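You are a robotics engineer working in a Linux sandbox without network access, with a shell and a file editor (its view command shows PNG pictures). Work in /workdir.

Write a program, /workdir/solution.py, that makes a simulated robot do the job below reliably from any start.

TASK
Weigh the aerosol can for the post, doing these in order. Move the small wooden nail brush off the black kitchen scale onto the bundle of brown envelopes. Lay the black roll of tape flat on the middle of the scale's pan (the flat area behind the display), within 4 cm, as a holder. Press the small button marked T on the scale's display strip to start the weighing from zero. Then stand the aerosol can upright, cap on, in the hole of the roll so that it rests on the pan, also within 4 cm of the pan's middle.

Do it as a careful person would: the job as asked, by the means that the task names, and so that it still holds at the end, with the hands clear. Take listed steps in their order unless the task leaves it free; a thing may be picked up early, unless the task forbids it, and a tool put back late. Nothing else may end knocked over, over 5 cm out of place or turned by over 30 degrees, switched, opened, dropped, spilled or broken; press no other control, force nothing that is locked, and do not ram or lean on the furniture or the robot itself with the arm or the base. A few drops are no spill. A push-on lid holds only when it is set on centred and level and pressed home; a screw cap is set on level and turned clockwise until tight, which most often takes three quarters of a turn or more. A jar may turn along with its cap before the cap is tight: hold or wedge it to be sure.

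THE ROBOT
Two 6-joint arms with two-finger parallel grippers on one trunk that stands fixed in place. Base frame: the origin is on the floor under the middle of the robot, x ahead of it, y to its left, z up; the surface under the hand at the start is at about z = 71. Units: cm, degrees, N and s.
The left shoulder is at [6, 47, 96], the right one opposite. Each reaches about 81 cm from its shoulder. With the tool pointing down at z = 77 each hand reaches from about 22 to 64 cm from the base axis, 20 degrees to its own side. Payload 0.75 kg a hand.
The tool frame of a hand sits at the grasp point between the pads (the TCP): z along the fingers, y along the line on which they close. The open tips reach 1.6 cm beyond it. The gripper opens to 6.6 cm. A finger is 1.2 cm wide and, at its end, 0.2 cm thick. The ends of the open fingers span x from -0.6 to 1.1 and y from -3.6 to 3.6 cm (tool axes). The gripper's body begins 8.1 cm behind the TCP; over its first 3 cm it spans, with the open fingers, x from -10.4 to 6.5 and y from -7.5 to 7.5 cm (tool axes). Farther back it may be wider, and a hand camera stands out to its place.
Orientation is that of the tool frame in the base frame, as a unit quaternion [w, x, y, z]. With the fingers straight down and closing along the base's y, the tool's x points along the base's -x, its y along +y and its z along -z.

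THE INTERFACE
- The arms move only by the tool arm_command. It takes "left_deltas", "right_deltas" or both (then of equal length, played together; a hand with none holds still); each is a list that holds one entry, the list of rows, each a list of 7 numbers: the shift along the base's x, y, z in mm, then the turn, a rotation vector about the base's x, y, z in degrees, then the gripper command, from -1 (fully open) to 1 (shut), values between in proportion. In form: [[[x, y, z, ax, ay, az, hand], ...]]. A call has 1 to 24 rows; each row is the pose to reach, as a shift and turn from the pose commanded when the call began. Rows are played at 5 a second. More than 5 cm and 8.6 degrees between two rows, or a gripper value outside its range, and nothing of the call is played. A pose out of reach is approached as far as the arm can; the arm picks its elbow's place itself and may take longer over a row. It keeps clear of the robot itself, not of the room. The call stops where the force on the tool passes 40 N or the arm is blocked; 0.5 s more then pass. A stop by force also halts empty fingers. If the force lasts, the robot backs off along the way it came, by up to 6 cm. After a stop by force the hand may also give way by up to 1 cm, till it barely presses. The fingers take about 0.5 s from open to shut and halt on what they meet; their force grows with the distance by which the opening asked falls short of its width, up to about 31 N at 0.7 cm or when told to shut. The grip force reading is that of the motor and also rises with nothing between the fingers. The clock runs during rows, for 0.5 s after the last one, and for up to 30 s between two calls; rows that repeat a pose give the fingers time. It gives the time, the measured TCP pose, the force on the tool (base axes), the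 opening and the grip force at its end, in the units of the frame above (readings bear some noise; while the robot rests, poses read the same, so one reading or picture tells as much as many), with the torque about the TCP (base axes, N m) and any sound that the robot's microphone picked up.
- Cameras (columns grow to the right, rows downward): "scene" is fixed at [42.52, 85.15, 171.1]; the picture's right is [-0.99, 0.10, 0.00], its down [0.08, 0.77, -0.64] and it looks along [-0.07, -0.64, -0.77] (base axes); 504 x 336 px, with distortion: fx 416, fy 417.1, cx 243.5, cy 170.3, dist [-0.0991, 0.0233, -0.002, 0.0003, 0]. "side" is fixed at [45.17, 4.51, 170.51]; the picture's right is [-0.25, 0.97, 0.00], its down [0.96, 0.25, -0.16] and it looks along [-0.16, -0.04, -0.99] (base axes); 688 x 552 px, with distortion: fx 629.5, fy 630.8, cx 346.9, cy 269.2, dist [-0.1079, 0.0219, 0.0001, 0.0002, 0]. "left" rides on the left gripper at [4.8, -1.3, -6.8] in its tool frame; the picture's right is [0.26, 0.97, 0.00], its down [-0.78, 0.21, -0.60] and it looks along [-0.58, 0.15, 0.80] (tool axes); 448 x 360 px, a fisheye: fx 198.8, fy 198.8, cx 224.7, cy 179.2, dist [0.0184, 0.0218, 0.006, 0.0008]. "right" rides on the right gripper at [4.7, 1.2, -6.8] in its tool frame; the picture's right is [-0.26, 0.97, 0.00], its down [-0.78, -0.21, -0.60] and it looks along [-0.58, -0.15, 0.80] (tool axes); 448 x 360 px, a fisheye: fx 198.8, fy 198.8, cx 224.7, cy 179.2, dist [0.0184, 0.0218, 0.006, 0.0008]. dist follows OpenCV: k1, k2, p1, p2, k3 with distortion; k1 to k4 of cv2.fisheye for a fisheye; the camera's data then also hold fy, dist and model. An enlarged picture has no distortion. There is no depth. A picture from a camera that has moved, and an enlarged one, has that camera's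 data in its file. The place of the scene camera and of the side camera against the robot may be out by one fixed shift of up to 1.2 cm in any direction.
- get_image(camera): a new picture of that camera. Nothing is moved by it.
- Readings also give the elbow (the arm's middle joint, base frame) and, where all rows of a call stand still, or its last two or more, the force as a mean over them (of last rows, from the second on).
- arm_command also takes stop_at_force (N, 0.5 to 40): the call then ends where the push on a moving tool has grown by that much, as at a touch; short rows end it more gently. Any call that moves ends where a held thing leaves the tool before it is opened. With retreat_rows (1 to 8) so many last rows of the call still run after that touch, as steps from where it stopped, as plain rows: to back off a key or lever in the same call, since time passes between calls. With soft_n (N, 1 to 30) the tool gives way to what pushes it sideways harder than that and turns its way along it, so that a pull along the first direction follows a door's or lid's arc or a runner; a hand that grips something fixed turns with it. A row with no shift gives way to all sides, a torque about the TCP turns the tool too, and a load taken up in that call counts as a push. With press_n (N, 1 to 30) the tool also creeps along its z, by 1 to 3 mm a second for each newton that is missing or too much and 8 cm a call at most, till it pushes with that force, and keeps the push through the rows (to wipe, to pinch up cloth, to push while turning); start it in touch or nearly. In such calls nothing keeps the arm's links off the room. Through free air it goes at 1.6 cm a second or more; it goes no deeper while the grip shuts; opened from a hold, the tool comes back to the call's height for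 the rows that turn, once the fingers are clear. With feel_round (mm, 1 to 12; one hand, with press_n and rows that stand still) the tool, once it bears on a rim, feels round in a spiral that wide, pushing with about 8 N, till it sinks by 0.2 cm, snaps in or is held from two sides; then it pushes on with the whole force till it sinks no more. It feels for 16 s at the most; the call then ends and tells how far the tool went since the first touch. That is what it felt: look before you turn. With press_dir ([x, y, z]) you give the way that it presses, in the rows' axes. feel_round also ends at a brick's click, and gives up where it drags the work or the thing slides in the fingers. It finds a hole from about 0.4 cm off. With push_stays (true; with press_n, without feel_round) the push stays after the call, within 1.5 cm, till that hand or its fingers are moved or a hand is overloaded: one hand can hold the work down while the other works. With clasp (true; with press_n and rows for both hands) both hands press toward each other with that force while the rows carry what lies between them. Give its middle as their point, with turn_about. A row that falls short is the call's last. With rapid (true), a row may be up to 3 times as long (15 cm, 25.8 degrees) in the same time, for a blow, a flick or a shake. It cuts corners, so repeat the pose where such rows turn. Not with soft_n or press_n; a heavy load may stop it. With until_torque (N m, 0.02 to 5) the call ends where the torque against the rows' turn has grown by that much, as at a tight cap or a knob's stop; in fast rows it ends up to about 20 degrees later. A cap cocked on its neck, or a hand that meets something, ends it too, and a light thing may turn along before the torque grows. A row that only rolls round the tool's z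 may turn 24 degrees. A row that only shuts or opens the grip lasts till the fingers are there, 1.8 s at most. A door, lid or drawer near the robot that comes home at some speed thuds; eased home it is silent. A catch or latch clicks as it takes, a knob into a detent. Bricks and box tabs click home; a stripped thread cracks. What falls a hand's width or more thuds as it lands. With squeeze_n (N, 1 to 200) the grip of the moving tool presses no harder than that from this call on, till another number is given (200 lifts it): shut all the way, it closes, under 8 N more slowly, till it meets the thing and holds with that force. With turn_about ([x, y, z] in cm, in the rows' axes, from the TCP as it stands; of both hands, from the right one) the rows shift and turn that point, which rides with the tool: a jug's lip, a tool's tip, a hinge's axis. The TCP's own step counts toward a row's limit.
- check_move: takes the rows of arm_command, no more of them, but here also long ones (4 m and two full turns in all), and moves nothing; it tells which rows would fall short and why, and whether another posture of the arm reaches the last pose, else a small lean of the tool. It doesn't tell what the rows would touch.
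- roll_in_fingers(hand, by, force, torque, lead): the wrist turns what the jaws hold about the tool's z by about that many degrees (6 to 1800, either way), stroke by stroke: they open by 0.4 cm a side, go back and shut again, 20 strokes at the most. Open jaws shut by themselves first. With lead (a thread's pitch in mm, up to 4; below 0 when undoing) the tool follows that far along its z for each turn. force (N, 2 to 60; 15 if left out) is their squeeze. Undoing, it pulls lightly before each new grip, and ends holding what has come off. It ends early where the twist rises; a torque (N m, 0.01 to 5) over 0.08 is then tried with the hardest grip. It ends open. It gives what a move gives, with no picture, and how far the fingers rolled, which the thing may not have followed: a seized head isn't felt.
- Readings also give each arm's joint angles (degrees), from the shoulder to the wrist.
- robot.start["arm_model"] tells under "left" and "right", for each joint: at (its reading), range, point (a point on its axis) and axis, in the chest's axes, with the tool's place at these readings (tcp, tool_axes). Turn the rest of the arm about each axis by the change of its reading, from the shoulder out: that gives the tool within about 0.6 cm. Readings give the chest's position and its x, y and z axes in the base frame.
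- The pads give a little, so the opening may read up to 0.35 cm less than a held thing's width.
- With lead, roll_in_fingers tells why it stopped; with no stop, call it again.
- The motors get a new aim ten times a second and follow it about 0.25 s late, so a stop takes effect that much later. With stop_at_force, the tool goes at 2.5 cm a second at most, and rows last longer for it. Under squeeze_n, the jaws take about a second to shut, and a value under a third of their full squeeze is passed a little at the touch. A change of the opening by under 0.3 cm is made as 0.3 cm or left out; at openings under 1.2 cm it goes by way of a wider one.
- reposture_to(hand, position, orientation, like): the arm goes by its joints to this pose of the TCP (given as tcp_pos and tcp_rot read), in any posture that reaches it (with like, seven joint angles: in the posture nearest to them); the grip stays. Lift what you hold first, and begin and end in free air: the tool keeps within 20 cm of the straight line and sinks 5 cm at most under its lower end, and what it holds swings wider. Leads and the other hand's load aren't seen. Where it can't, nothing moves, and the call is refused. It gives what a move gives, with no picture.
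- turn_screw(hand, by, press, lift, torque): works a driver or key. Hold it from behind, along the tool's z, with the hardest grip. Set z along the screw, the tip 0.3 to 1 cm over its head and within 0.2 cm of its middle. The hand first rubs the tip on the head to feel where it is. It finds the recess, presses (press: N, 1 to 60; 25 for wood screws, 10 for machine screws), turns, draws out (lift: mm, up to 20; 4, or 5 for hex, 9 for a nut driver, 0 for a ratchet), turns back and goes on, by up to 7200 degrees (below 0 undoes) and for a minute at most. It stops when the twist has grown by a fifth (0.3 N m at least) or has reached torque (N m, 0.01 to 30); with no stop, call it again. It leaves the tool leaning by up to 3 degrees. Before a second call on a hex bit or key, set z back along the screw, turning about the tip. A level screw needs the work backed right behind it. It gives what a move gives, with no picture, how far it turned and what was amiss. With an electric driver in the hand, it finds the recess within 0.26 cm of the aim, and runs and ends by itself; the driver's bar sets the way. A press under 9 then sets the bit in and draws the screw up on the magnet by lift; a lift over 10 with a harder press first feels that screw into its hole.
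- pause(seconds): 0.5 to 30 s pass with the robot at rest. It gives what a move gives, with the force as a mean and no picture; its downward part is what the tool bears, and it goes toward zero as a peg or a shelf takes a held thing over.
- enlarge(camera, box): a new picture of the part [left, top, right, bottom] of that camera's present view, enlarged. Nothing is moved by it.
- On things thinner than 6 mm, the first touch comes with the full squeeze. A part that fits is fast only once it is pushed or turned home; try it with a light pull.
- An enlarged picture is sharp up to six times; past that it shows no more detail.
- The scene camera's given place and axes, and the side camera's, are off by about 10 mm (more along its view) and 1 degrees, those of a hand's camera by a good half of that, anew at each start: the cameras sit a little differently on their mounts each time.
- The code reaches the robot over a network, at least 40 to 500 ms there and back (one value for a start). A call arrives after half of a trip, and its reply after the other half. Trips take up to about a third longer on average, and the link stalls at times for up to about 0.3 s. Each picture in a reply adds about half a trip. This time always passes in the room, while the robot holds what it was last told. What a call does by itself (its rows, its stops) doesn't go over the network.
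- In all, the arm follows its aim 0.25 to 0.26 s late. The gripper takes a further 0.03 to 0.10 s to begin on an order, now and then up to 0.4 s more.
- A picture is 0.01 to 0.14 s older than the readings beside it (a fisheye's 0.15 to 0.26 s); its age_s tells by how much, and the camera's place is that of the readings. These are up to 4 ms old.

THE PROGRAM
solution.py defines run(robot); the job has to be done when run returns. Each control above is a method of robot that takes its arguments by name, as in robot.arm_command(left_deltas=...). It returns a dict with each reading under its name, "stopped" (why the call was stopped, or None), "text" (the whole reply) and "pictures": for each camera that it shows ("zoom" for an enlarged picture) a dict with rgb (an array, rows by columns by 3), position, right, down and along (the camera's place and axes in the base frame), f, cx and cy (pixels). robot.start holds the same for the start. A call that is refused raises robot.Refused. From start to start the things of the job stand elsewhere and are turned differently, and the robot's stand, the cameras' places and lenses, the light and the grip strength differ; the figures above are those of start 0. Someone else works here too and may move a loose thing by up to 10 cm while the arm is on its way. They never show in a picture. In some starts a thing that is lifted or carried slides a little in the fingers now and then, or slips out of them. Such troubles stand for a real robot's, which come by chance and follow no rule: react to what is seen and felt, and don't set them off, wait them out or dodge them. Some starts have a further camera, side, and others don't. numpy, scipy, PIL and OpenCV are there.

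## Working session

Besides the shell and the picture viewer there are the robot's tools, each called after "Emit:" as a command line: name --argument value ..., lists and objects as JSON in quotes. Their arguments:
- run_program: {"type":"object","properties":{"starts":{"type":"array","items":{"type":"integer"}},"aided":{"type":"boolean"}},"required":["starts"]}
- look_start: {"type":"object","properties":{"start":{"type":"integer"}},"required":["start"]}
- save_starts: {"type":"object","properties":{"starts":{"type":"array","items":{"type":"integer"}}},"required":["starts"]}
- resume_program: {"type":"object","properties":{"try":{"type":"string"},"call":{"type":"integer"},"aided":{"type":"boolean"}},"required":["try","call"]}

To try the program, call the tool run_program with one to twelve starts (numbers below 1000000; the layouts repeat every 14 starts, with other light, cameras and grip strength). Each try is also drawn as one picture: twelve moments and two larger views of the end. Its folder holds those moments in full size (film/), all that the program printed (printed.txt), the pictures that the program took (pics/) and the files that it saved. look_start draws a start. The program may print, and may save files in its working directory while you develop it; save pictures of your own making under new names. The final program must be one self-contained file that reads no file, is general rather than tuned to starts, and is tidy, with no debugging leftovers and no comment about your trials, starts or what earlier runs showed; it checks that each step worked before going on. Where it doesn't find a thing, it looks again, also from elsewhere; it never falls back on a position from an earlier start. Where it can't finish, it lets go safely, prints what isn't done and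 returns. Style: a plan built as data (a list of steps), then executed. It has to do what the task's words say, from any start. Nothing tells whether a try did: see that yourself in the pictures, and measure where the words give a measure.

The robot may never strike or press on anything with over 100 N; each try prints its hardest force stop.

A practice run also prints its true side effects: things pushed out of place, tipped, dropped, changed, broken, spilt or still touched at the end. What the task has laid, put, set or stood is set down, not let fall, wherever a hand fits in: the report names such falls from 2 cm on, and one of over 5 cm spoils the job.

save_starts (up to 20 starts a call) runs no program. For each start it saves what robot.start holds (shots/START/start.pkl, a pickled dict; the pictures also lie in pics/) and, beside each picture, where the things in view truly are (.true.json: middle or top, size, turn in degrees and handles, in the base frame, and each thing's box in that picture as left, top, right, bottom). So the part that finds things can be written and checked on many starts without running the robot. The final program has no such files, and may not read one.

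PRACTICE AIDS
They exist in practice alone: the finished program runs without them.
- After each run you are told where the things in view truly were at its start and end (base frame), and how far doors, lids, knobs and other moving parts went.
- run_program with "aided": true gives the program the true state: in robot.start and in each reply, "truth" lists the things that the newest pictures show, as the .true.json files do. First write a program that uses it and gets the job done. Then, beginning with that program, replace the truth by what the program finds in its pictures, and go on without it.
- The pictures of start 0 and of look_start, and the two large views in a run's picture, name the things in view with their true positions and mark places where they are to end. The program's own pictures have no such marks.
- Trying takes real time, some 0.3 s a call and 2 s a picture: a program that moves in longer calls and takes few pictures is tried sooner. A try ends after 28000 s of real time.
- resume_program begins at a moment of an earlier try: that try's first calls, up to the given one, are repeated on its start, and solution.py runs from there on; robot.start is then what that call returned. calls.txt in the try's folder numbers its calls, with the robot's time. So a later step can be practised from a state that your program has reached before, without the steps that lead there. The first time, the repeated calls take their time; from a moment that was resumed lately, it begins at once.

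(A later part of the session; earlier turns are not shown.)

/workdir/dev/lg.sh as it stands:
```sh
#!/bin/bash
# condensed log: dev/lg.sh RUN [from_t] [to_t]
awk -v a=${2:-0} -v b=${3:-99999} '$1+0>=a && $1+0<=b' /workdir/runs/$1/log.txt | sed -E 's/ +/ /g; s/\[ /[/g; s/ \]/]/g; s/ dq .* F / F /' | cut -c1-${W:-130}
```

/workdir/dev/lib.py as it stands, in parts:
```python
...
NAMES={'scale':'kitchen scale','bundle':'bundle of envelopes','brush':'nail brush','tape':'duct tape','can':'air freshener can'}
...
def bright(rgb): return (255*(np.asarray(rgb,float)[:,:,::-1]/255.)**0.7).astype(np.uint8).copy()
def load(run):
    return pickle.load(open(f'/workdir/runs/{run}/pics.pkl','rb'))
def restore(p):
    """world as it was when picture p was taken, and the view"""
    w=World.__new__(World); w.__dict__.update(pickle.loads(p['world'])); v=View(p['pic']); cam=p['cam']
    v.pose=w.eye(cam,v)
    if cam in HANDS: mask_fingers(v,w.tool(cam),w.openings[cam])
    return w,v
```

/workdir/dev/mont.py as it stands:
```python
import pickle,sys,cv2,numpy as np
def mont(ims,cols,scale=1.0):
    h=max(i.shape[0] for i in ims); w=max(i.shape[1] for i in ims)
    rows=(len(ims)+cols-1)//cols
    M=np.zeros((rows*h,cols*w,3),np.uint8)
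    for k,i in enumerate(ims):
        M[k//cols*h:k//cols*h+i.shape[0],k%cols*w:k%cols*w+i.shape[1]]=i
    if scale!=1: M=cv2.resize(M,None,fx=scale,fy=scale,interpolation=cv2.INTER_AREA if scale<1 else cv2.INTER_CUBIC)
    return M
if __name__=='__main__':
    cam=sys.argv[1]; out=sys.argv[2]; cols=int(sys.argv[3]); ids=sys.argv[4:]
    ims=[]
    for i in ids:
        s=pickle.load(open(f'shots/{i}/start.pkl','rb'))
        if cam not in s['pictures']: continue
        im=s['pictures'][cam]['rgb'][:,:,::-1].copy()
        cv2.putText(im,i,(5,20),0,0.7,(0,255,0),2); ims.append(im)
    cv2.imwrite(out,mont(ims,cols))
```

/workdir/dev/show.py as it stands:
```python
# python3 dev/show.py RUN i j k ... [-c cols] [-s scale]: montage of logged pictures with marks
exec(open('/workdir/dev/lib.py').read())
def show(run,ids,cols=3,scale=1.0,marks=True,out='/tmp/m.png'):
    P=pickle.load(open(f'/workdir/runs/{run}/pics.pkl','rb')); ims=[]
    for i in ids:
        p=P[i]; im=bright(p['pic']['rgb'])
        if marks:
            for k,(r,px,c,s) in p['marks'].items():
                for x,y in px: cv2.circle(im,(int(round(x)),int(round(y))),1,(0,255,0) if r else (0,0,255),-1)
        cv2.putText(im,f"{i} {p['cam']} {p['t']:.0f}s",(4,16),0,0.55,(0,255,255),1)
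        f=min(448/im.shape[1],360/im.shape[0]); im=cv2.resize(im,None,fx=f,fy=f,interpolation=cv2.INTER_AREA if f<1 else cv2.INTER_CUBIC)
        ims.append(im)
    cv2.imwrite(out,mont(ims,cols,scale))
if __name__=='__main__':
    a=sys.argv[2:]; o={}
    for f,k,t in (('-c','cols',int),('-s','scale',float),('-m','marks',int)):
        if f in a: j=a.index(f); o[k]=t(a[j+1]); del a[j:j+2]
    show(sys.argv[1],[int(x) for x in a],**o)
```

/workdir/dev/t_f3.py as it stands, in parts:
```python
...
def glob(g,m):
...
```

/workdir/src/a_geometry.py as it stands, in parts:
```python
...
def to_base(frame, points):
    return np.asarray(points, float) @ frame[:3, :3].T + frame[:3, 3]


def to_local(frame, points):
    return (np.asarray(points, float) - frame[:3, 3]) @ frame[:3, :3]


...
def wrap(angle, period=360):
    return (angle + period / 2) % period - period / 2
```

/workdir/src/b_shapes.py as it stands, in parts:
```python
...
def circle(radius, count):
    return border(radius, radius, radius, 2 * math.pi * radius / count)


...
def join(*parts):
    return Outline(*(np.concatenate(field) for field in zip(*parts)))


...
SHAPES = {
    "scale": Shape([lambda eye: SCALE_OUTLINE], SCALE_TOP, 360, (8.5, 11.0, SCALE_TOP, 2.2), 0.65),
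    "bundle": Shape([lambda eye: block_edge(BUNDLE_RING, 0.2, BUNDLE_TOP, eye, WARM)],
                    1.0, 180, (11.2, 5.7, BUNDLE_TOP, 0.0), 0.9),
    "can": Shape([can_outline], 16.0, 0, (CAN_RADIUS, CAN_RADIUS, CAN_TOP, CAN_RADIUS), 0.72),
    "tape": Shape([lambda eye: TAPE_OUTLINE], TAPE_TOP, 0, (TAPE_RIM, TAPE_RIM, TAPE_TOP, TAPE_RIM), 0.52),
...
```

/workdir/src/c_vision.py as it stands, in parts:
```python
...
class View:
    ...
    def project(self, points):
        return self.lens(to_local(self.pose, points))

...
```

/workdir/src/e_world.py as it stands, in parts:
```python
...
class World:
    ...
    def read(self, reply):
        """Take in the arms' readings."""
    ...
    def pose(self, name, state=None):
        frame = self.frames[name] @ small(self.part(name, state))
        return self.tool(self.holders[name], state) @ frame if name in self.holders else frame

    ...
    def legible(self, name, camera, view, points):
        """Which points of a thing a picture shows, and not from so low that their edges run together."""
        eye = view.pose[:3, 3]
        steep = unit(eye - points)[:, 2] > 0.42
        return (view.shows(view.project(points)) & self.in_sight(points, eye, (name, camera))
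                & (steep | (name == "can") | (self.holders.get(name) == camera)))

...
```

Emit:
run_program --starts '[2,3,4,5,6,7,8,9,10,11,12,13]' --aided true

```text
start 2: the program ran to its end; ended at 191 s after 127 calls; force stops 0; side effects: none; picture: runs/009_start2/film.png
truly, at the start (base frame, cm): nail brush middle [43.5, -3.1, 74.5], turned 95.0 degrees; bundle of envelopes middle [53.3, 22.5, 71.7], turned -109.0 degrees; duct tape middle [41.4, -29.4, 73.4], turned 97.0 degrees; kitchen scale pan top [48.8, 0.0, 72.8], turned -90.0 degrees; kitchen scale tare button middle [38.4, -5.5, 72.9], slid to -0.0 (shut 0.0, open 0.2); air freshener can middle [69.4, -17.2, 80.7], turned 128.0 degrees; kitchen scale middle [47.0, 0.0, 71.9], turned -90.0 degrees; lid middle [69.4, -17.2, 90.0], turned 128.0 degrees; front short carton flap middle [82.5, -27.1, 85.5], turned to -0.0 degrees (shut 0.0, open 160.0)
truly, at the end (base frame, cm): nail brush middle [53.8, 22.2, 74.1], turned 131.0 degrees; bundle of envelopes middle [53.3, 22.5, 71.7], turned -109.0 degrees; duct tape middle [49.4, 0.8, 75.2], turned 68.0 degrees; kitchen scale tare button middle [38.4, -5.5, 72.9], slid to -0.0 (shut 0.0, open 0.2); air freshener can middle [49.3, 1.1, 82.5], turned 145.0 degrees
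truly, parts that move: kitchen scale tare button slides from 0 (shut) to 2 (open) mm: -0 at the start, -0 to 1.2 on the way, -0 at the end; front short carton flap turns from 0 (shut) to 160 (open) degrees: -0 at the start, -0 to -0 on the way, -0 at the end; shoe box lid turns from 0 (shut) to 165 (open) degrees: -0 at the start, -0 to -0 on the way, -0 at the end; left long carton flap turns from 0 (shut) to 160 (open) degrees: 0 at the start, 0 to 0 on the way, 0 at the end; right long carton flap turns from 0 (shut) to 160 (open) degrees: 0 at the start, 0 to 0 on the way, 0 at the end
t 189.8 cpu 19 calls 127 pics 62 troubles 0

start 3: the program ran to its end; ended at 273 s after 170 calls; force stops 0; side effects: none; picture: runs/009_start3/film.png
truly, at the start (base frame, cm): nail brush middle [47.3, 6.7, 74.5], turned 18.0 degrees; bundle of envelopes middle [60.0, 30.1, 71.7], turned 178.0 degrees; duct tape middle [39.5, -22.8, 73.4], turned 126.0 degrees; kitchen scale pan top [48.8, 5.0, 72.8], turned -90.0 degrees; kitchen scale tare button middle [38.4, -0.5, 72.9], slid to -0.0 (shut 0.0, open 0.2); air freshener can middle [62.7, -19.8, 80.7], turned -17.0 degrees; lid middle [62.7, -19.8, 90.0], turned -17.0 degrees; kitchen scale middle [47.0, 5.0, 71.9], turned -90.0 degrees
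truly, at the end (base frame, cm): nail brush middle [60.4, 29.9, 74.1], turned 2.0 degrees; bundle of envelopes middle [60.1, 30.1, 71.7], turned 178.0 degrees; duct tape middle [48.8, 4.9, 75.2], turned 154.0 degrees; kitchen scale tare button middle [38.4, -0.5, 72.9], slid to -0.0 (shut 0.0, open 0.2); air freshener can middle [48.6, 5.1, 82.5], turned 6.0 degrees; lid middle [48.6, 5.1, 91.8], turned 6.0 degrees
truly, parts that move: kitchen scale tare button slides from 0 (shut) to 2 (open) mm: -0 at the start, -0 to 1.5 on the way, -0 at the end; shoe box lid turns from 0 (shut) to 165 (open) degrees: -0 at the start, -0 to -0 on the way, -0 at the end; front short carton flap turns from 0 (shut) to 160 (open) degrees: -0 at the start, -0 to -0 on the way, -0 at the end; right long carton flap turns from 0 (shut) to 160 (open) degrees: 0 at the start, 0 to 0 on the way, 0 at the end; left long carton flap turns from 0 (shut) to 160 (open) degrees: 0 at the start, 0 to 0 on the way, 0 at the end
Trouble: something is in the way of the brush
t 271.7 cpu 27 calls 170 pics 82 troubles 1

start 4: the program ran to its end; ended at 192 s after 135 calls; force stops 0; side effects: none; picture: runs/009_start4/film.png
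truly, at the start (base frame, cm): nail brush middle [38.8, 10.2, 74.5], turned 14.0 degrees; bundle of envelopes middle [48.3, 31.0, 71.7], turned -159.0 degrees; duct tape middle [33.6, -15.2, 73.4], turned 30.0 degrees; kitchen scale pan top [43.8, 5.0, 72.8], turned -90.0 degrees; kitchen scale tare button middle [33.4, -0.5, 72.9], slid to -0.0 (shut 0.0, open 0.2); air freshener can middle [56.4, -16.1, 80.7], turned 44.0 degrees; lid middle [56.4, -16.1, 90.0], turned 44.0 degrees; kitchen scale middle [42.0, 5.0, 71.9], turned -90.0 degrees; front short carton flap middle [77.5, -22.1, 85.5], turned to -0.0 degrees (shut 0.0, open 160.0)
truly, at the end (base frame, cm): nail brush middle [48.6, 31.1, 74.1], turned 19.0 degrees; bundle of envelopes middle [48.3, 31.0, 71.7], turned -159.0 degrees; duct tape middle [43.5, 5.0, 75.2], turned -17.0 degrees; kitchen scale pan top [43.8, 5.0, 72.8], turned -90.0 degrees; kitchen scale tare button middle [33.4, -0.5, 72.9], slid to -0.0 (shut 0.0, open 0.2); air freshener can middle [43.4, 5.2, 82.5], turned 66.0 degrees; lid middle [43.4, 5.2, 91.8], turned 66.0 degrees
truly, parts that move: kitchen scale tare button slides from 0 (shut) to 2 (open) mm: -0 at the start, -0 to 0.9 on the way, -0 at the end; front short carton flap turns from 0 (shut) to 160 (open) degrees: -0 at the start, -0 to -0 on the way, -0 at the end; shoe box lid turns from 0 (shut) to 165 (open) degrees: -0 at the start, -0 to -0 on the way, -0 at the end; left long carton flap turns from 0 (shut) to 160 (open) degrees: 0 at the start, 0 to 0 on the way, 0 at the end; right long carton flap turns from 0 (shut) to 160 (open) degrees: 0 at the start, 0 to 0 on the way, 0 at the end
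t 191.5 cpu 19 calls 135 pics 62 troubles 0

start 5: the program ran to its end; ended at 197 s after 140 calls; force stops 0; side effects: none; picture: runs/009_start5/film.png
truly, at the start (base frame, cm): nail brush middle [38.7, -6.6, 74.5], turned 131.0 degrees; bundle of envelopes middle [44.9, 33.4, 71.7], turned 86.0 degrees; duct tape middle [33.6, -20.9, 73.4], turned -95.0 degrees; kitchen scale pan top [43.8, -5.0, 72.8], turned -90.0 degrees; kitchen scale tare button middle [33.4, -10.5, 72.9], slid to -0.0 (shut 0.0, open 0.2); air freshener can middle [60.5, -24.8, 80.7], turned 2.0 degrees; lid middle [60.5, -24.8, 90.0], turned 2.0 degrees; kitchen scale middle [42.0, -5.0, 71.9], turned -90.0 degrees
truly, at the end (base frame, cm): nail brush middle [45.0, 33.4, 74.1], turned -140.0 degrees; bundle of envelopes middle [44.9, 33.4, 71.7], turned 86.0 degrees; duct tape middle [43.7, -4.9, 75.2], turned -55.0 degrees; kitchen scale tare button middle [33.4, -10.5, 72.9], slid to -0.0 (shut 0.0, open 0.2); air freshener can middle [43.5, -4.4, 82.5], turned 36.0 degrees
truly, parts that move: kitchen scale tare button slides from 0 (shut) to 2 (open) mm: -0 at the start, -0 to 1.7 on the way, -0 at the end; front short carton flap turns from 0 (shut) to 160 (open) degrees: -0 at the start, -0 to -0 on the way, -0 at the end; left long carton flap turns from 0 (shut) to 160 (open) degrees: 0 at the start, 0 to 0 on the way, 0 at the end; right long carton flap turns from 0 (shut) to 160 (open) degrees: 0 at the start, 0 to 0 on the way, 0 at the end
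Trouble: the left hand was stopped in row 7 (left hand): the held thing left the tool; the commanded pose is now the measured one
t 196.5 cpu 21 calls 140 pics 68 troubles 1

start 6: the program ran to its end; ended at 185 s after 132 calls; force stops 0; side effects: none; picture: runs/009_start6/film.png
truly, at the start (base frame, cm): nail brush middle [47.4, 9.7, 74.5], turned -7.0 degrees; bundle of envelopes middle [63.2, 28.8, 71.7], turned 59.0 degrees; duct tape middle [45.4, -16.5, 73.4], turned 50.0 degrees; kitchen scale pan top [48.8, 5.0, 72.8], turned -90.0 degrees; kitchen scale tare button middle [38.4, -0.5, 72.9], slid to -0.0 (shut 0.0, open 0.2); air freshener can middle [67.5, -17.7, 80.7], turned 9.0 degrees; lid middle [67.5, -17.7, 90.0], turned 9.0 degrees; kitchen scale middle [47.0, 5.0, 71.9], turned -90.0 degrees; front short carton flap middle [82.5, -22.1, 85.5], turned to -0.0 degrees (shut 0.0, open 160.0)
truly, at the end (base frame, cm): nail brush middle [63.4, 28.7, 74.1], turned -2.0 degrees; bundle of envelopes middle [63.2, 28.8, 71.7], turned 59.0 degrees; duct tape middle [48.9, 5.3, 75.2], turned 127.0 degrees; kitchen scale pan top [48.8, 5.0, 72.8], turned -90.0 degrees; kitchen scale tare button middle [38.4, -0.5, 72.9], slid to -0.0 (shut 0.0, open 0.2); air freshener can middle [48.9, 5.4, 82.5], turned 39.0 degrees; lid middle [48.9, 5.4, 91.8], turned 39.0 degrees
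truly, parts that move: kitchen scale tare button slides from 0 (shut) to 2 (open) mm: -0 at the start, -0 to 2 on the way, -0 at the end; front short carton flap turns from 0 (shut) to 160 (open) degrees: -0 at the start, -0 to -0 on the way, -0 at the end; shoe box lid turns from 0 (shut) to 165 (open) degrees: -0 at the start, -0 to -0 on the way, -0 at the end; left long carton flap turns from 0 (shut) to 160 (open) degrees: 0 at the start, 0 to 0 on the way, 0 at the end; right long carton flap turns from 0 (shut) to 160 (open) degrees: 0 at the start, 0 to 0 on the way, 0 at the end
t 183.8 cpu 19 calls 132 pics 62 troubles 0

start 7: the program ran to its end; ended at 251 s after 141 calls; force stops 0; side effects: none; picture: runs/009_start7/film.png
truly, at the start (base frame, cm): nail brush middle [36.1, -2.3, 74.5], turned -77.0 degrees; bundle of envelopes middle [49.7, 18.8, 71.7], turned 23.0 degrees; duct tape middle [39.6, -25.2, 73.4], turned 40.0 degrees; kitchen scale pan top [43.8, -5.0, 72.8], turned -90.0 degrees; kitchen scale tare button middle [33.4, -10.5, 72.9], slid to -0.0 (shut 0.0, open 0.2); air freshener can middle [60.7, -25.3, 80.7], turned 71.0 degrees; lid middle [60.7, -25.3, 90.0], turned 71.0 degrees; kitchen scale middle [42.0, -5.0, 71.9], turned -90.0 degrees; front short carton flap middle [77.5, -32.1, 85.5], turned to -0.0 degrees (shut 0.0, open 160.0)
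truly, at the end (base frame, cm): nail brush middle [49.8, 18.8, 74.1], turned -39.0 degrees; bundle of envelopes middle [49.7, 18.8, 71.7], turned 23.0 degrees; duct tape middle [44.0, -4.8, 75.2], turned 20.0 degrees; kitchen scale tare button middle [33.4, -10.5, 72.9], slid to -0.0 (shut 0.0, open 0.2); air freshener can middle [43.9, -4.7, 82.5], turned 98.0 degrees
truly, parts that move: kitchen scale tare button slides from 0 (shut) to 2 (open) mm: -0 at the start, -0 to 2 on the way, -0 at the end; front short carton flap turns from 0 (shut) to 160 (open) degrees: -0 at the start, -0 to -0 on the way, -0 at the end; shoe box lid turns from 0 (shut) to 165 (open) degrees: -0 at the start, -0 to -0 on the way, -0 at the end; left long carton flap turns from 0 (shut) to 160 (open) degrees: 0 at the start, 0 to 0 on the way, 0 at the end; right long carton flap turns from 0 (shut) to 160 (open) degrees: 0 at the start, 0 to 0 on the way, 0 at the end
t 248.9 cpu 19 calls 141 pics 64 troubles 0

start 8: the program ran to its end; ended at 198 s after 140 calls; force stops 0; side effects: none; picture: runs/009_start8/film.png
truly, at the start (base frame, cm): nail brush middle [45.3, 1.2, 74.5], turned -21.0 degrees; bundle of envelopes middle [57.8, 19.1, 71.7], turned 177.0 degrees; duct tape middle [35.1, -31.2, 73.4], turned -15.0 degrees; kitchen scale pan top [43.8, 0.0, 72.8], turned -90.0 degrees; kitchen scale tare button middle [33.4, -5.5, 72.9], slid to -0.0 (shut 0.0, open 0.2); air freshener can middle [46.5, -27.5, 80.7], turned 0.0 degrees; lid middle [46.5, -27.5, 90.0], turned 0.0 degrees; kitchen scale middle [42.0, 0.0, 71.9], turned -90.0 degrees; front short carton flap middle [77.5, -27.1, 85.5], turned to -0.0 degrees (shut 0.0, open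 160.0)
truly, at the end (base frame, cm): nail brush middle [58.1, 18.8, 74.1], turned -11.0 degrees; bundle of envelopes middle [57.9, 19.0, 71.7], turned 177.0 degrees; duct tape middle [43.6, -0.2, 75.2], turned 67.0 degrees; kitchen scale pan top [43.8, 0.0, 72.8], turned -90.0 degrees; kitchen scale tare button middle [33.4, -5.5, 72.9], slid to -0.0 (shut 0.0, open 0.2); air freshener can middle [43.5, 0.0, 82.5], turned 22.0 degrees
truly, parts that move: kitchen scale tare button slides from 0 (shut) to 2 (open) mm: -0 at the start, -0 to 2 on the way, -0 at the end; front short carton flap turns from 0 (shut) to 160 (open) degrees: -0 at the start, -0 to -0 on the way, -0 at the end; shoe box lid turns from 0 (shut) to 165 (open) degrees: -0 at the start, -0 to -0 on the way, -0 at the end
Trouble: something is in the way of the brush
t 197.0 cpu 21 calls 140 pics 65 troubles 1

start 9: the program ran to its end; ended at 178 s after 132 calls; force stops 0; side effects: none; picture: runs/009_start9/film.png
truly, at the start (base frame, cm): nail brush middle [49.4, 0.6, 74.5], turned 175.0 degrees; bundle of envelopes middle [41.3, 21.3, 71.7], turned -56.0 degrees; duct tape middle [32.6, -22.1, 73.4], turned -161.0 degrees; kitchen scale pan top [43.8, -5.0, 72.8], turned -90.0 degrees; kitchen scale tare button middle [33.4, -10.5, 72.9], slid to -0.0 (shut 0.0, open 0.2); air freshener can middle [47.1, -31.0, 80.7], turned 138.0 degrees; lid middle [47.1, -31.0, 90.0], turned 138.0 degrees; kitchen scale middle [42.0, -5.0, 71.9], turned -90.0 degrees; front short carton flap middle [77.5, -32.1, 85.5], turned to -0.0 degrees (shut 0.0, open 160.0)
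truly, at the end (base frame, cm): nail brush middle [41.6, 21.0, 74.1], turned -100.0 degrees; bundle of envelopes middle [41.4, 21.2, 71.7], turned -56.0 degrees; duct tape middle [43.2, -4.8, 75.2], turned 155.0 degrees; kitchen scale pan top [43.8, -5.0, 72.8], turned -90.0 degrees; kitchen scale tare button middle [33.4, -10.5, 72.9], slid to -0.0 (shut 0.0, open 0.2); air freshener can middle [43.2, -4.5, 82.5], turned 163.0 degrees
truly, parts that move: kitchen scale tare button slides from 0 (shut) to 2 (open) mm: -0 at the start, -0 to 1.5 on the way, -0 at the end; front short carton flap turns from 0 (shut) to 160 (open) degrees: -0 at the start, -0 to -0 on the way, -0 at the end; shoe box lid turns from 0 (shut) to 165 (open) degrees: -0 at the start, -0 to -0 on the way, -0 at the end
t 177.4 cpu 20 calls 132 pics 65 troubles 0

start 10: the program ran to its end; ended at 186 s after 126 calls; force stops 0; side effects: none; picture: runs/009_start10/film.png
truly, at the start (base frame, cm): nail brush middle [49.1, 9.3, 74.5], turned 46.0 degrees; bundle of envelopes middle [48.0, 30.0, 71.7], turned -166.0 degrees; duct tape middle [33.7, -21.2, 73.4], turned 58.0 degrees; kitchen scale pan top [43.8, 5.0, 72.8], turned -90.0 degrees; kitchen scale tare button middle [33.4, -0.5, 72.9], slid to -0.0 (shut 0.0, open 0.2); air freshener can middle [58.2, -3.6, 80.7], turned -173.0 degrees; lid middle [58.2, -3.6, 90.0], turned -173.0 degrees; kitchen scale middle [42.0, 5.0, 71.9], turned -90.0 degrees
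truly, at the end (base frame, cm): nail brush middle [48.1, 30.0, 74.1], turned 20.0 degrees; bundle of envelopes middle [48.0, 30.0, 71.7], turned -166.0 degrees; duct tape middle [43.3, 4.9, 75.2], turned -5.0 degrees; kitchen scale pan top [43.8, 5.0, 72.8], turned -90.0 degrees; kitchen scale tare button middle [33.4, -0.5, 72.9], slid to -0.0 (shut 0.0, open 0.2); air freshener can middle [43.2, 5.1, 82.5], turned -164.0 degrees; lid middle [43.2, 5.1, 91.8], turned -164.0 degrees
truly, parts that move: kitchen scale tare button slides from 0 (shut) to 2 (open) mm: -0 at the start, -0 to 1 on the way, -0 at the end; shoe box lid turns from 0 (shut) to 165 (open) degrees: -0 at the start, -0 to -0 on the way, -0 at the end; front short carton flap turns from 0 (shut) to 160 (open) degrees: -0 at the start, -0 to -0 on the way, -0 at the end; left long carton flap turns from 0 (shut) to 160 (open) degrees: 0 at the start, 0 to 0 on the way, 0 at the end; right long carton flap turns from 0 (shut) to 160 (open) degrees: 0 at the start, 0 to 0 on the way, 0 at the end
t 184.7 cpu 19 calls 126 pics 62 troubles 0

start 11: the program ran to its end; ended at 207 s after 152 calls; force stops 0; side effects: none; picture: runs/009_start11/film.png
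truly, at the start (base frame, cm): nail brush middle [46.9, 0.3, 74.5], turned 8.0 degrees; bundle of envelopes middle [48.4, 32.6, 71.7], turned -124.0 degrees; duct tape middle [40.4, -29.3, 73.4], turned -26.0 degrees; kitchen scale pan top [48.8, -5.0, 72.8], turned -90.0 degrees; kitchen scale tare button middle [38.4, -10.5, 72.9], slid to -0.0 (shut 0.0, open 0.2); air freshener can middle [55.4, -22.4, 80.7], turned -36.0 degrees; lid middle [55.4, -22.4, 90.0], turned -36.0 degrees; kitchen scale middle [47.0, -5.0, 71.9], turned -90.0 degrees
truly, at the end (base frame, cm): nail brush middle [49.0, 32.6, 74.1], turned 89.0 degrees; bundle of envelopes middle [48.4, 32.6, 71.7], turned -124.0 degrees; duct tape middle [48.6, -5.0, 75.2], turned 53.0 degrees; kitchen scale pan top [48.8, -5.0, 72.8], turned -90.0 degrees; kitchen scale tare button middle [38.4, -10.5, 72.9], slid to -0.0 (shut 0.0, open 0.2); air freshener can middle [48.5, -4.8, 82.5], turned -17.0 degrees
truly, parts that move: kitchen scale tare button slides from 0 (shut) to 2 (open) mm: -0 at the start, -0 to 2 on the way, -0 at the end; front short carton flap turns from 0 (shut) to 160 (open) degrees: -0 at the start, -0 to -0 on the way, -0 at the end; left long carton flap turns from 0 (shut) to 160 (open) degrees: 0 at the start, 0 to 0 on the way, 0 at the end
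t 206.7 cpu 24 calls 152 pics 76 troubles 0

start 12: the program ran to its end; ended at 209 s after 135 calls; force stops 0; side effects: none; picture: runs/009_start12/film.png
truly, at the start (base frame, cm): nail brush middle [36.0, 1.8, 74.5], turned 129.0 degrees; bundle of envelopes middle [46.3, 32.3, 71.7], turned 163.0 degrees; duct tape middle [31.4, -25.3, 73.4], turned -47.0 degrees; kitchen scale pan top [38.8, 5.0, 72.8], turned -90.0 degrees; kitchen scale tare button middle [28.4, -0.5, 72.9], slid to -0.0 (shut 0.0, open 0.2); air freshener can middle [58.2, -8.6, 80.7], turned -10.0 degrees; lid middle [58.2, -8.6, 90.0], turned -10.0 degrees; kitchen scale middle [37.0, 5.0, 71.9], turned -90.0 degrees; shoe box lid middle [83.6, 29.4, 83.5], turned to -0.0 degrees (shut 0.0, open 165.0); front short carton flap middle [72.5, -22.1, 85.5], turned to -0.0 degrees (shut 0.0, open 160.0); shoe box middle [83.5, 30.9, 77.4], turned -88.0 degrees
truly, at the end (base frame, cm): nail brush middle [46.4, 32.2, 74.1], turned 171.0 degrees; bundle of envelopes middle [46.3, 32.3, 71.7], turned 163.0 degrees; duct tape middle [39.0, 5.6, 75.2], turned 43.0 degrees; kitchen scale pan top [38.8, 5.0, 72.8], turned -90.0 degrees; kitchen scale tare button middle [28.4, -0.5, 72.9], slid to -0.0 (shut 0.0, open 0.2); air freshener can middle [38.8, 5.6, 82.5], turned 14.0 degrees; lid middle [38.8, 5.6, 91.8], turned 14.0 degrees
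truly, parts that move: kitchen scale tare button slides from 0 (shut) to 2 (open) mm: -0 at the start, -0 to 1.7 on the way, -0 at the end; shoe box lid turns from 0 (shut) to 165 (open) degrees: -0 at the start, -0 to -0 on the way, -0 at the end; front short carton flap turns from 0 (shut) to 160 (open) degrees: -0 at the start, -0 to -0 on the way, -0 at the end; left long carton flap turns from 0 (shut) to 160 (open) degrees: 0 at the start, 0 to 0 on the way, 0 at the end; right long carton flap turns from 0 (shut) to 160 (open) degrees: 0 at the start, 0 to 0 on the way, 0 at the end
t 207.9 cpu 19 calls 135 pics 62 troubles 0

start 13: the program ran to its end; ended at 320 s after 328 calls; force stops 0; side effects: none; picture: runs/009_start13/film.png
truly, at the start (base frame, cm): nail brush middle [42.5, 2.6, 74.5], turned 94.0 degrees; bundle of envelopes middle [59.0, 32.4, 71.7], turned -12.0 degrees; duct tape middle [45.2, -20.4, 73.4], turned -56.0 degrees; kitchen scale pan top [48.8, 5.0, 72.8], turned -90.0 degrees; kitchen scale tare button middle [38.4, -0.5, 72.9], slid to -0.0 (shut 0.0, open 0.2); air freshener can middle [60.7, -18.3, 80.7], turned -110.0 degrees; lid middle [60.7, -18.3, 90.0], turned -110.0 degrees; kitchen scale middle [47.0, 5.0, 71.9], turned -90.0 degrees; front short carton flap middle [82.5, -22.1, 85.5], turned to -0.0 degrees (shut 0.0, open 160.0)
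truly, at the end (base frame, cm): nail brush middle [59.7, 32.4, 74.1], turned 150.0 degrees; bundle of envelopes middle [59.0, 32.4, 71.7], turned -12.0 degrees; duct tape middle [49.0, 5.3, 75.2], turned -129.0 degrees; kitchen scale pan top [48.8, 5.0, 72.8], turned -90.0 degrees; kitchen scale tare button middle [38.4, -0.5, 72.9], slid to -0.0 (shut 0.0, open 0.2); air freshener can middle [62.0, -16.3, 80.7], turned -117.0 degrees
truly, parts that move: kitchen scale tare button slides from 0 (shut) to 2 (open) mm: -0 at the start, -0 to 1 on the way, -0 at the end; front short carton flap turns from 0 (shut) to 160 (open) degrees: -0 at the start, -0 to -0 on the way, -0 at the end; shoe box lid turns from 0 (shut) to 165 (open) degrees: -0 at the start, -0 to -0 on the way, -0 at the end; right long carton flap turns from 0 (shut) to 160 (open) degrees: 0 at the start, 0 to 0 on the way, 0 at the end; left long carton flap turns from 0 (shut) to 160 (open) degrees: 0 at the start, 0 to 0 on the way, 0 at the end
Trouble: the scale isn't where it is looked for
Trouble: the can isn't where it is looked for
Trouble: the can isn't where it is looked for
Trouble: the can isn't where it is looked for
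Trouble: the can isn't where it is looked for
Trouble: the can isn't where it is looked for
Trouble: the can isn't where it is looked for
Not done: stand the can in the roll
t 319.6 cpu 72 calls 328 pics 212 troubles 7
```

```bash
cd /workdir; grep -n "====\|TROUBLE\|mount\|DISPLAY" runs/009_start13/log.txt | cut -c1-90; W=125 dev/lg.sh 009_start13 118 140 | grep -v "grip\|survey\|side\|scene" | head -50
```

```text
1:   0.0 ==== prepare
7:   8.7 mount left [ 4.4  -1.12 -6.86]
13:  18.3 mount right [ 4.14  1.24 -6.96]
29:  18.3 ==== move brush
89:  54.5 ==== move tape
152: 101.2 ==== tare
262: 121.5 TROUBLE the scale isn't where it is looked for
264: 124.3 ==== move tape
325: 156.1 ==== tare
356: 173.4 DISPLAY True p65
357: 173.4 ==== move can
458: 204.2 TROUBLE the can isn't where it is looked for
460: 207.1 ==== move can
559: 226.0 TROUBLE the can isn't where it is looked for
561: 228.9 ==== move can
660: 247.2 TROUBLE the can isn't where it is looked for
662: 250.1 ==== move can
761: 268.9 TROUBLE the can isn't where it is looked for
763: 271.8 ==== move can
862: 290.2 TROUBLE the can isn't where it is looked for
864: 293.1 ==== move can
963: 312.1 TROUBLE the can isn't where it is looked for
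965: 315.0 ==== withdraw
 118.5 #92 right at [37.25 -1.86 81.24] miss [-0.16 -0.24 -0.51] F [10.5, 17.0, -5.6] op 0.0
 118.5 put scale [45.61 1.04 71.] 
 118.5 put scale [45.61 1.04 70.69] 
 118.5 p44 right scale True 1.29/0.69 [45.62 1.04 70.71] err [-1.4 -3.83 -0.29] tilt 8/0
 118.5 p44 right can None 0.14/0.19 [63.15 -15.28 70.96] err [1.15 1.01 0.01] tilt 0/0
 118.5 put scale [48.13 5.75 71.] 
 121.5 #96 right at [37.63 -1.32 82.11] miss [0.22 0.29 0.36] F [1.1, 1.0, -5.9] op 0.0
 121.5 put scale [45.84 0.9 71.] 
 121.5 put scale [45.84 0.9 70.84] 
 121.5 p47 right scale True 1.29/0.71 [45.85 0.91 70.87] err [-1.18 -3.97 -0.14] tilt 8/0
 121.5 p47 right can None 0.12/0.25 [63.15 -15.29 70.95] err [1.15 1.01 0.] tilt 0/0
 121.5 TROUBLE the scale isn't where it is looked for
 121.5 == recover
 124.3 ==== move tape
 124.3 == pick tape
 124.3 == close_in tape
 124.3 put scale [47.91 5.86 71.] 
 130.0 #101 right at [27.19 -40.88 105.09] miss [0.19 0.12 1.09] F [8.5, 5.1, 1.4] op 0.0
 134.2 #102 left at [51.72 16.15 81.86] miss [-0.27 0.38 -1.34] F [2.6, -0.5, 5.3] op 6.6
 134.2 p50 left bundle True 0.56/0.28 [59.79 33.26 71.05] err [0.79 0.87 0.05] tilt 1/0
 134.2 p50 left tape True 1.37/0.80 [52.72 10.66 72.81] err [0.94 0.85 0.01] tilt 1/0
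 134.2 p50 left brush True 1.03/0.57 [60.49 33.22 72.4] err [0.75 0.84 0.] tilt 1/0
 136.5 #104 left at [54.23 15.22 80.22] miss [0.32 -0.21 0.21] F [-15.4, 11.0, 3.4] op 6.6
 136.5 p51 left bundle True 0.66/0.28 [59.75 33.24 71.05] err [0.75 0.86 0.05] tilt 1/0
 136.5 p51 left tape True 1.46/0.79 [52.75 10.61 72.82] err [0.97 0.81 0.02] tilt 0/0
 136.5 p51 left brush True 0.59/0.39 [60.49 33.21 72.4] err [0.76 0.82 -0.] tilt 1/0
 138.9 #106 left at [54.73 15.05 76.04] miss [-0.16 0.14 -0.06] F [-12.6, 10.0, 4.5] op 6.6
 138.9 p52 left tape True 1.37/0.31 [52.74 10.63 72.82] err [0.95 0.82 0.02] tilt 0/0
 138.9 put tape [52.74 10.63 72.82] left
```

```bash
cd /workdir; W=125 dev/lg.sh 009_start13 88 108 | grep -v "grip\|survey\|bundle\|brush\| can " | head -44; echo; W=125 dev/lg.sh 009_start13 173.5 194 | grep -v "grip\|survey\|bundle\|brush\| tape \| scale " | head -24
```

```text
 89.7 #64 right at [52.24 1.62 76.22] miss [-0.2 -0.38 -1.16] F [19.4, 26.7, -10.9] op 2.18
 91.2 #65 right at [52.34 1.81 76.61] miss [-0.11 -0.19 -0.78] F [5.1, 8.4, -10.8] op 2.18
 92.8 #66 right at [52.63 2.29 77.88] miss [0.19 0.29 0.49] F [6.0, 5.3, -11.9] op 2.18
 94.3 #67 right at [52.25 1.82 77.15] miss [-0.2 -0.18 -0.24] F [13.3, 16.8, -11.8] op 2.18
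 94.3 p28 right tape True 0.99/0.32 [49.48 5.55 73.74] err [-1.31 -3.44 -1.16] tilt 0/9
 97.2 #69 right at [52.77 2.33 77.4] miss [0.26 0.3 1.52] F [-18.2, -23.8, 5.6] op 2.18
 97.2 == release right
 97.2 put tape [50.05 6.13 72.8] 
 101.2 #71 right at [48.94 0.2 83.06] miss [0.04 0.08 -0.36] F [15.6, 19.7, -6.7] op 6.6
 101.2 p29 right tape True 0.59/0.96 [49.85 5.42 72.8] err [-1.96 -4.38 -0.] tilt 0/0
 101.2 ==== tare
 101.2 == close_in scale
 101.2 p30 scene scale True 0.61/0.66 [47.95 5.82 70.98] err [0.95 0.82 -0.02] tilt 0/0
 101.2 put tape [53.12 10.27 72.8] 
 101.2 p30 scene tape True 0.82/1.00 [52.79 10.58 72.81] err [0.99 0.78 0.01] tilt 0/0
 101.2 p31 side scale True 0.58/0.50 [47.96 5.82 70.98] err [0.96 0.82 -0.02] tilt 0/0
 101.2 p31 side tape True 0.70/1.00 [52.74 10.61 72.8] err [0.94 0.8 0.] tilt 0/0
 106.1 #76 right at [37.53 -1.65 82.43] miss [0.15 -0.05 0.68] F [8.5, 13.5, -6.6] op 0.0
 106.1 put scale [45.75 0.79 71.] 
 106.1 put scale [45.75 0.79 70.74] 
 106.1 p32 right scale True 1.29/0.71 [45.75 0.8 70.77] err [-1.27 -4.08 -0.24] tilt 8/0
 106.1 put scale [47.92 5.87 71.] 
 106.1 p33 scene scale True 1.15/0.91 [47.99 5.8 71.] err [0.99 0.8 0.] tilt 0/0
 106.1 p33 scene tape True 0.85/1.00 [52.76 10.61 72.81] err [0.96 0.8 0.01] tilt 0/0
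 106.1 p34 side scale True 0.90/0.90 [47.99 5.82 71.] err [0.99 0.82 -0.] tilt 0/0
 106.1 p34 side tape True 0.55/1.00 [52.76 10.63 72.8] err [0.97 0.83 0.] tilt 0/0

 179.4 #139 left at [27.35 40.24 105.88] miss [0.43 -0.63 1.75] F [4.5, 0.0, -5.5] op 6.58
 183.4 flip right [18. -33.9 125.4 3.4 -24.6 3.]
 188.0 #142 right at [54.7 -20.45 81.88] miss [-0.38 -0.06 -1.22] F [-7.8, -5.9, 10.1] op 6.58
 188.0 p68 right can False 0.23/0.95 [63.07 -15.31 70.94] err [1.08 0.98 -0.01] tilt 0/0
 188.0 == find can
 188.0 p69 scene can True 1.02/1.00 [63.07 -15.32 70.94] err [1.08 0.97 -0.01] tilt 0/0
 188.0 p70 scene can True 1.01/1.00 [63.07 -15.32 70.93] err [1.08 0.97 -0.02] tilt 0/0
 188.0 p71 side can True 0.73/1.00 [63.07 -15.32 70.93] err [1.08 0.97 -0.02] tilt 0/0
 191.5 #147 right at [55.19 -20.24 84.49] miss [-0.18 -0.02 -0.56] F [11.5, 5.5, -12.5] op 6.58
 191.5 p72 right can False 0.28/1.00 [63.07 -15.32 70.93] err [1.08 0.97 -0.02] tilt 0/0
 191.5 == find can
 191.5 p73 scene can True 1.02/1.00 [63.07 -15.32 70.93] err [1.08 0.97 -0.02] tilt 0/0
 191.5 p74 scene can True 1.02/1.00 [63.07 -15.32 70.93] err [1.08 0.97 -0.02] tilt 0/0
 191.5 p75 side can True 0.73/1.00 [63.07 -15.32 70.93] err [1.08 0.97 -0.02] tilt 0/0
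```

```bash
cd /workdir; W=150 dev/lg.sh 009_start13 54 90 | grep  "right" | grep -v "bundle\|brush" | sed -E 's/ F \[[^]]*\]//'; grep "#5[0-9] right at\|#6[0-9] right at" runs/009_start13/log.txt | grep -o " q \[[^]]*\]" | tr '\n' ' '; cat >> dev/show.py <<'E'
E
cat > dev/ov.py <<'E'
# python3 dev/ov.py RUN i j ..: believed outlines (before the picture was used, blue), fitted points (green/red)
exec(open('/workdir/dev/lib.py').read())
P=load(sys.argv[1]); ims=[]
for i in map(int,sys.argv[2:]):
    p=P[i]; w,v=restore(p); im=bright(v.rgb)
    for n in w.frames:
        f=w.pose(n); pts=to_base(f,SHAPES[n].outlines[0](to_local(f,v.pose[:3,3])).points)
        for x,y in v.project(pts[w.legible(n,p['cam'],v,pts)]): cv2.circle(im,(int(round(x)),int(round(y))),1,(255,120,0),-1)
    for k,(r,px,c,s) in p['marks'].items():
        for x,y in px: cv2.circle(im,(int(round(x)),int(round(y))),1,(0,255,0) if r else (0,0,255),-1)
    cv2.putText(im,f"{i} {p['cam']} {p['t']:.0f}s",(4,16),0,0.55,(0,255,255),1)
    f=min(448/im.shape[1],360/im.shape[0]); ims.append(cv2.resize(im,None,fx=f,fy=f,interpolation=cv2.INTER_AREA if f<1 else cv2.INTER_CUBIC))
cv2.imwrite('/tmp/m.png',mont(ims,min(3,len(ims))))
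E
python3 dev/ov.py 009_start13 21 22 24 27 29 68
```

```text
 60.2 #45 right grip 6.6 6.6 0.1
 64.4 #46 right at [49.89 -24.33 79.14] miss [-0.66 -0.1 -1.23] op 6.6
 64.4 p21 right can None 0.30/0.57 [60.91 -18.37 70.94] err [0.2 -0.1 -0.01] tilt 0/0
 64.4 p21 right tape True 1.43/0.34 [46.05 -19.94 71.03] err [-4.84 -2.85 0.03] tilt 0/0
 66.8 #48 right at [50.83 -24.47 80.16] miss [0.36 0.01 -0.2] op 6.6
 68.8 #49 right at [50.84 -22.38 77.83] miss [0.21 0.08 0.28] op 6.6
 70.3 #50 right at [50.09 -22.61 77.1] miss [-0.54 -0.15 -0.44] op 6.6
 72.1 #51 right at [51.29 -22.23 77.98] miss [0.67 0.23 0.44] op 6.6
 73.7 #52 right at [50.39 -22.53 77.39] miss [-0.23 -0.07 -0.15] op 6.6
 73.7 p22 right can None 0.27/0.94 [61.5 -17.75 70.93] err [0.78 0.51 -0.02] tilt 0/0
 73.7 p22 right tape True 1.57/0.50 [46.47 -19.61 71.03] err [-4.41 -2.51 0.03] tilt 0/0
 75.8 #54 right at [51.55 -21.46 77.62] miss [0.1 -0.06 0.11] op 6.58
 77.8 #55 right at [51.18 -19.08 74.29] miss [-0.1 0. -0.01] op 6.58
 77.8 p23 right can None 0.07/0.09 [61.91 -17.37 70.93] err [-0.1 -1.11 -0.12] tilt 0/0
 77.8 put tape [46.47 -19.61 71.03] right
 79.1 #57 right grip 0 2.18 32.8
 81.0 #58 right at [50.83 -19.26 75.65] miss [-0.49 -0.22 -1.08] op 2.18
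 81.0 p24 right can None 0.08/0.14 [61.91 -17.37 70.93] err [-0.1 -1.11 -0.02] tilt 0/0
 81.0 p24 right tape True 1.07/0.30 [46.14 -19.99 72.42] err [-3.28 -2.93 -0.08] tilt 3/1
 81.0 == set_down right
 87.3 #62 right at [53. 1.94 79.16] miss [0.54 -0.04 0.38] op 2.18
 87.3 p27 right can None 0.30/0.17 [63.15 -15.36 70.99] err [1.16 0.94 0.04] tilt 0/0
 87.3 p27 right tape True 0.97/0.32 [50.36 5.49 75.48] err [-1.17 -3.56 -1.03] tilt 4/6
 89.7 #64 right at [52.24 1.62 76.22] miss [-0.2 -0.38 -1.16] op 2.18
 q [  18   42   92   56   39 -101]  q [  18   42   90   56   38 -100]  q [  17   42   91   57   39 -102]  q [  19   47   80   50   46 -102]  q [  22   52   78   51   43 -102]  q [  22   50   78   49   45 -100]  q [ 51  66  38 -18  40  33]  q [ 51  66  44 -18  33  36]  q [ 50  66  44 -17  33  35]  q [ 51  65  43 -18  33  35]  q [ 51  65  45 -17  32  35]  q [ 50  66  43 -17  32  35] 
```

View /tmp/m.png

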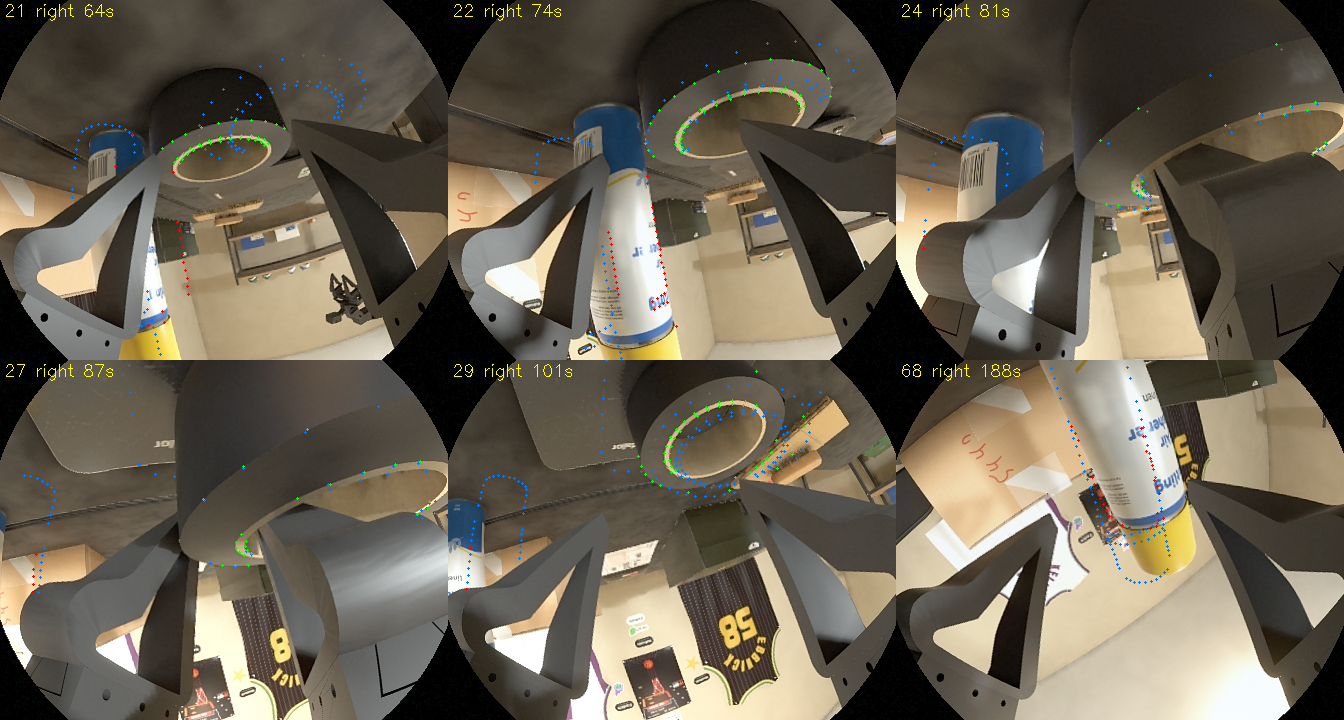

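```bash
cd /workdir; cat > dev/moves.py <<'E'
# which things moved without being held (from the truth logged with the pictures)
exec(open('dev/lib.py').read())
for run in sorted(glob.glob('runs/'+sys.argv[1]+'*')):
    P=pickle.load(open(run+'/pics.pkl','rb')); last={}; out=[]
    for i,p in enumerate(P):
        held=pickle.loads(p['world'])['holders']
        for k,n in NAMES.items():
            if n not in p['truth']: continue
            c=np.array(p['truth'][n]['centre']); y=p['truth'][n]['yaw']
            if k in last and np.linalg.norm(c-last[k][0])>0.7 and not (k in held or last[k][2]) and c[2]<last[k][0][2]+.3: out.append(f"{k}@{p['t']:.0f}s p{i} {(c-last[k][0]).round(1)} {wrap(y-last[k][1]):.0f}deg")
            last[k]=(c,y,k in held)
    print(run[5:],'; '.join(out))
E
python3 dev/moves.py 009; cat > dev/t_mv.py <<'E'
exec(open('dev/lib.py').read())
rows=[]
for run in sorted(glob.glob('runs/'+sys.argv[1]+'*')):
    M=pickle.load(open(run+'/moves.pkl','rb')); C=pickle.load(open(run+'/calls.pkl','rb')); prev={}
    for h,goal,q,sl,n,load_ in M:
        if h in prev and C[n-1][0]=='arm_command':
            q0,s0,g0=prev[h]; rows.append((goal-q0,q-goal,sl,s0,q,q0-g0))
        prev[h]=(q,sl,goal)
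D,E,S,S0,Q,E0=(np.array(x) for x in zip(*rows)); size=np.abs(D).max(1)
for j in range(6):
    line=f'joint {j}: '
    for nm,m in (('tiny',size<1.5),('small',(size>=1.5)&(size<12))):
        for rev in (0,1):
            k=m&((np.sign(S[:,j])!=np.sign(S0[:,j]))==rev)&(np.abs(D[:,j])>.12)&(np.abs(S0[:,j])>.05)
            o=E[k,j]*np.sign(D[k,j]); line+=f'{nm} {"rev" if rev else "same"} n{k.sum()} over {np.median(o):+.2f}±{o.std():.2f} | '
    print(line)
E
python3 dev/t_mv.py 009
```

```text
009_start10 
009_start11 tape@91s p32 [ 0.4 -6.8  0. ] -2deg
009_start12 
009_start13 tape@64s p21 [5.7 3.3 0. ] -1deg; can@78s p23 [1.3 2.  0.1] -7deg
009_start2 
009_start3 
009_start4 
009_start5 
009_start6 
009_start7 
009_start8 
009_start9 
joint 0: tiny same n14 over +0.07±0.09 | tiny rev n39 over +0.11±0.11 | small same n115 over -0.02±0.14 | small rev n91 over +0.02±0.15 | 
joint 1: tiny same n75 over -0.03±0.18 | tiny rev n25 over -0.14±0.29 | small same n159 over -0.14±0.29 | small rev n159 over -0.64±0.40 | 
joint 2: tiny same n10 over +0.06±0.27 | tiny rev n130 over +0.58±0.30 | small same n152 over -0.05±0.48 | small rev n140 over +0.29±0.57 | 
joint 3: tiny same n40 over +0.23±0.31 | tiny rev n57 over +0.10±0.31 | small same n122 over +0.08±0.38 | small rev n158 over -0.03±0.37 | 
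joint 4: tiny same n29 over +0.27±0.32 | tiny rev n93 over +0.15±0.31 | small same n189 over +0.08±0.38 | small rev n127 over +0.22±0.37 | 
joint 5: tiny same n41 over +0.18±0.24 | tiny rev n51 over +0.11±0.36 | small same n138 over -0.01±0.40 | small rev n130 over -0.08±0.40 | 
```

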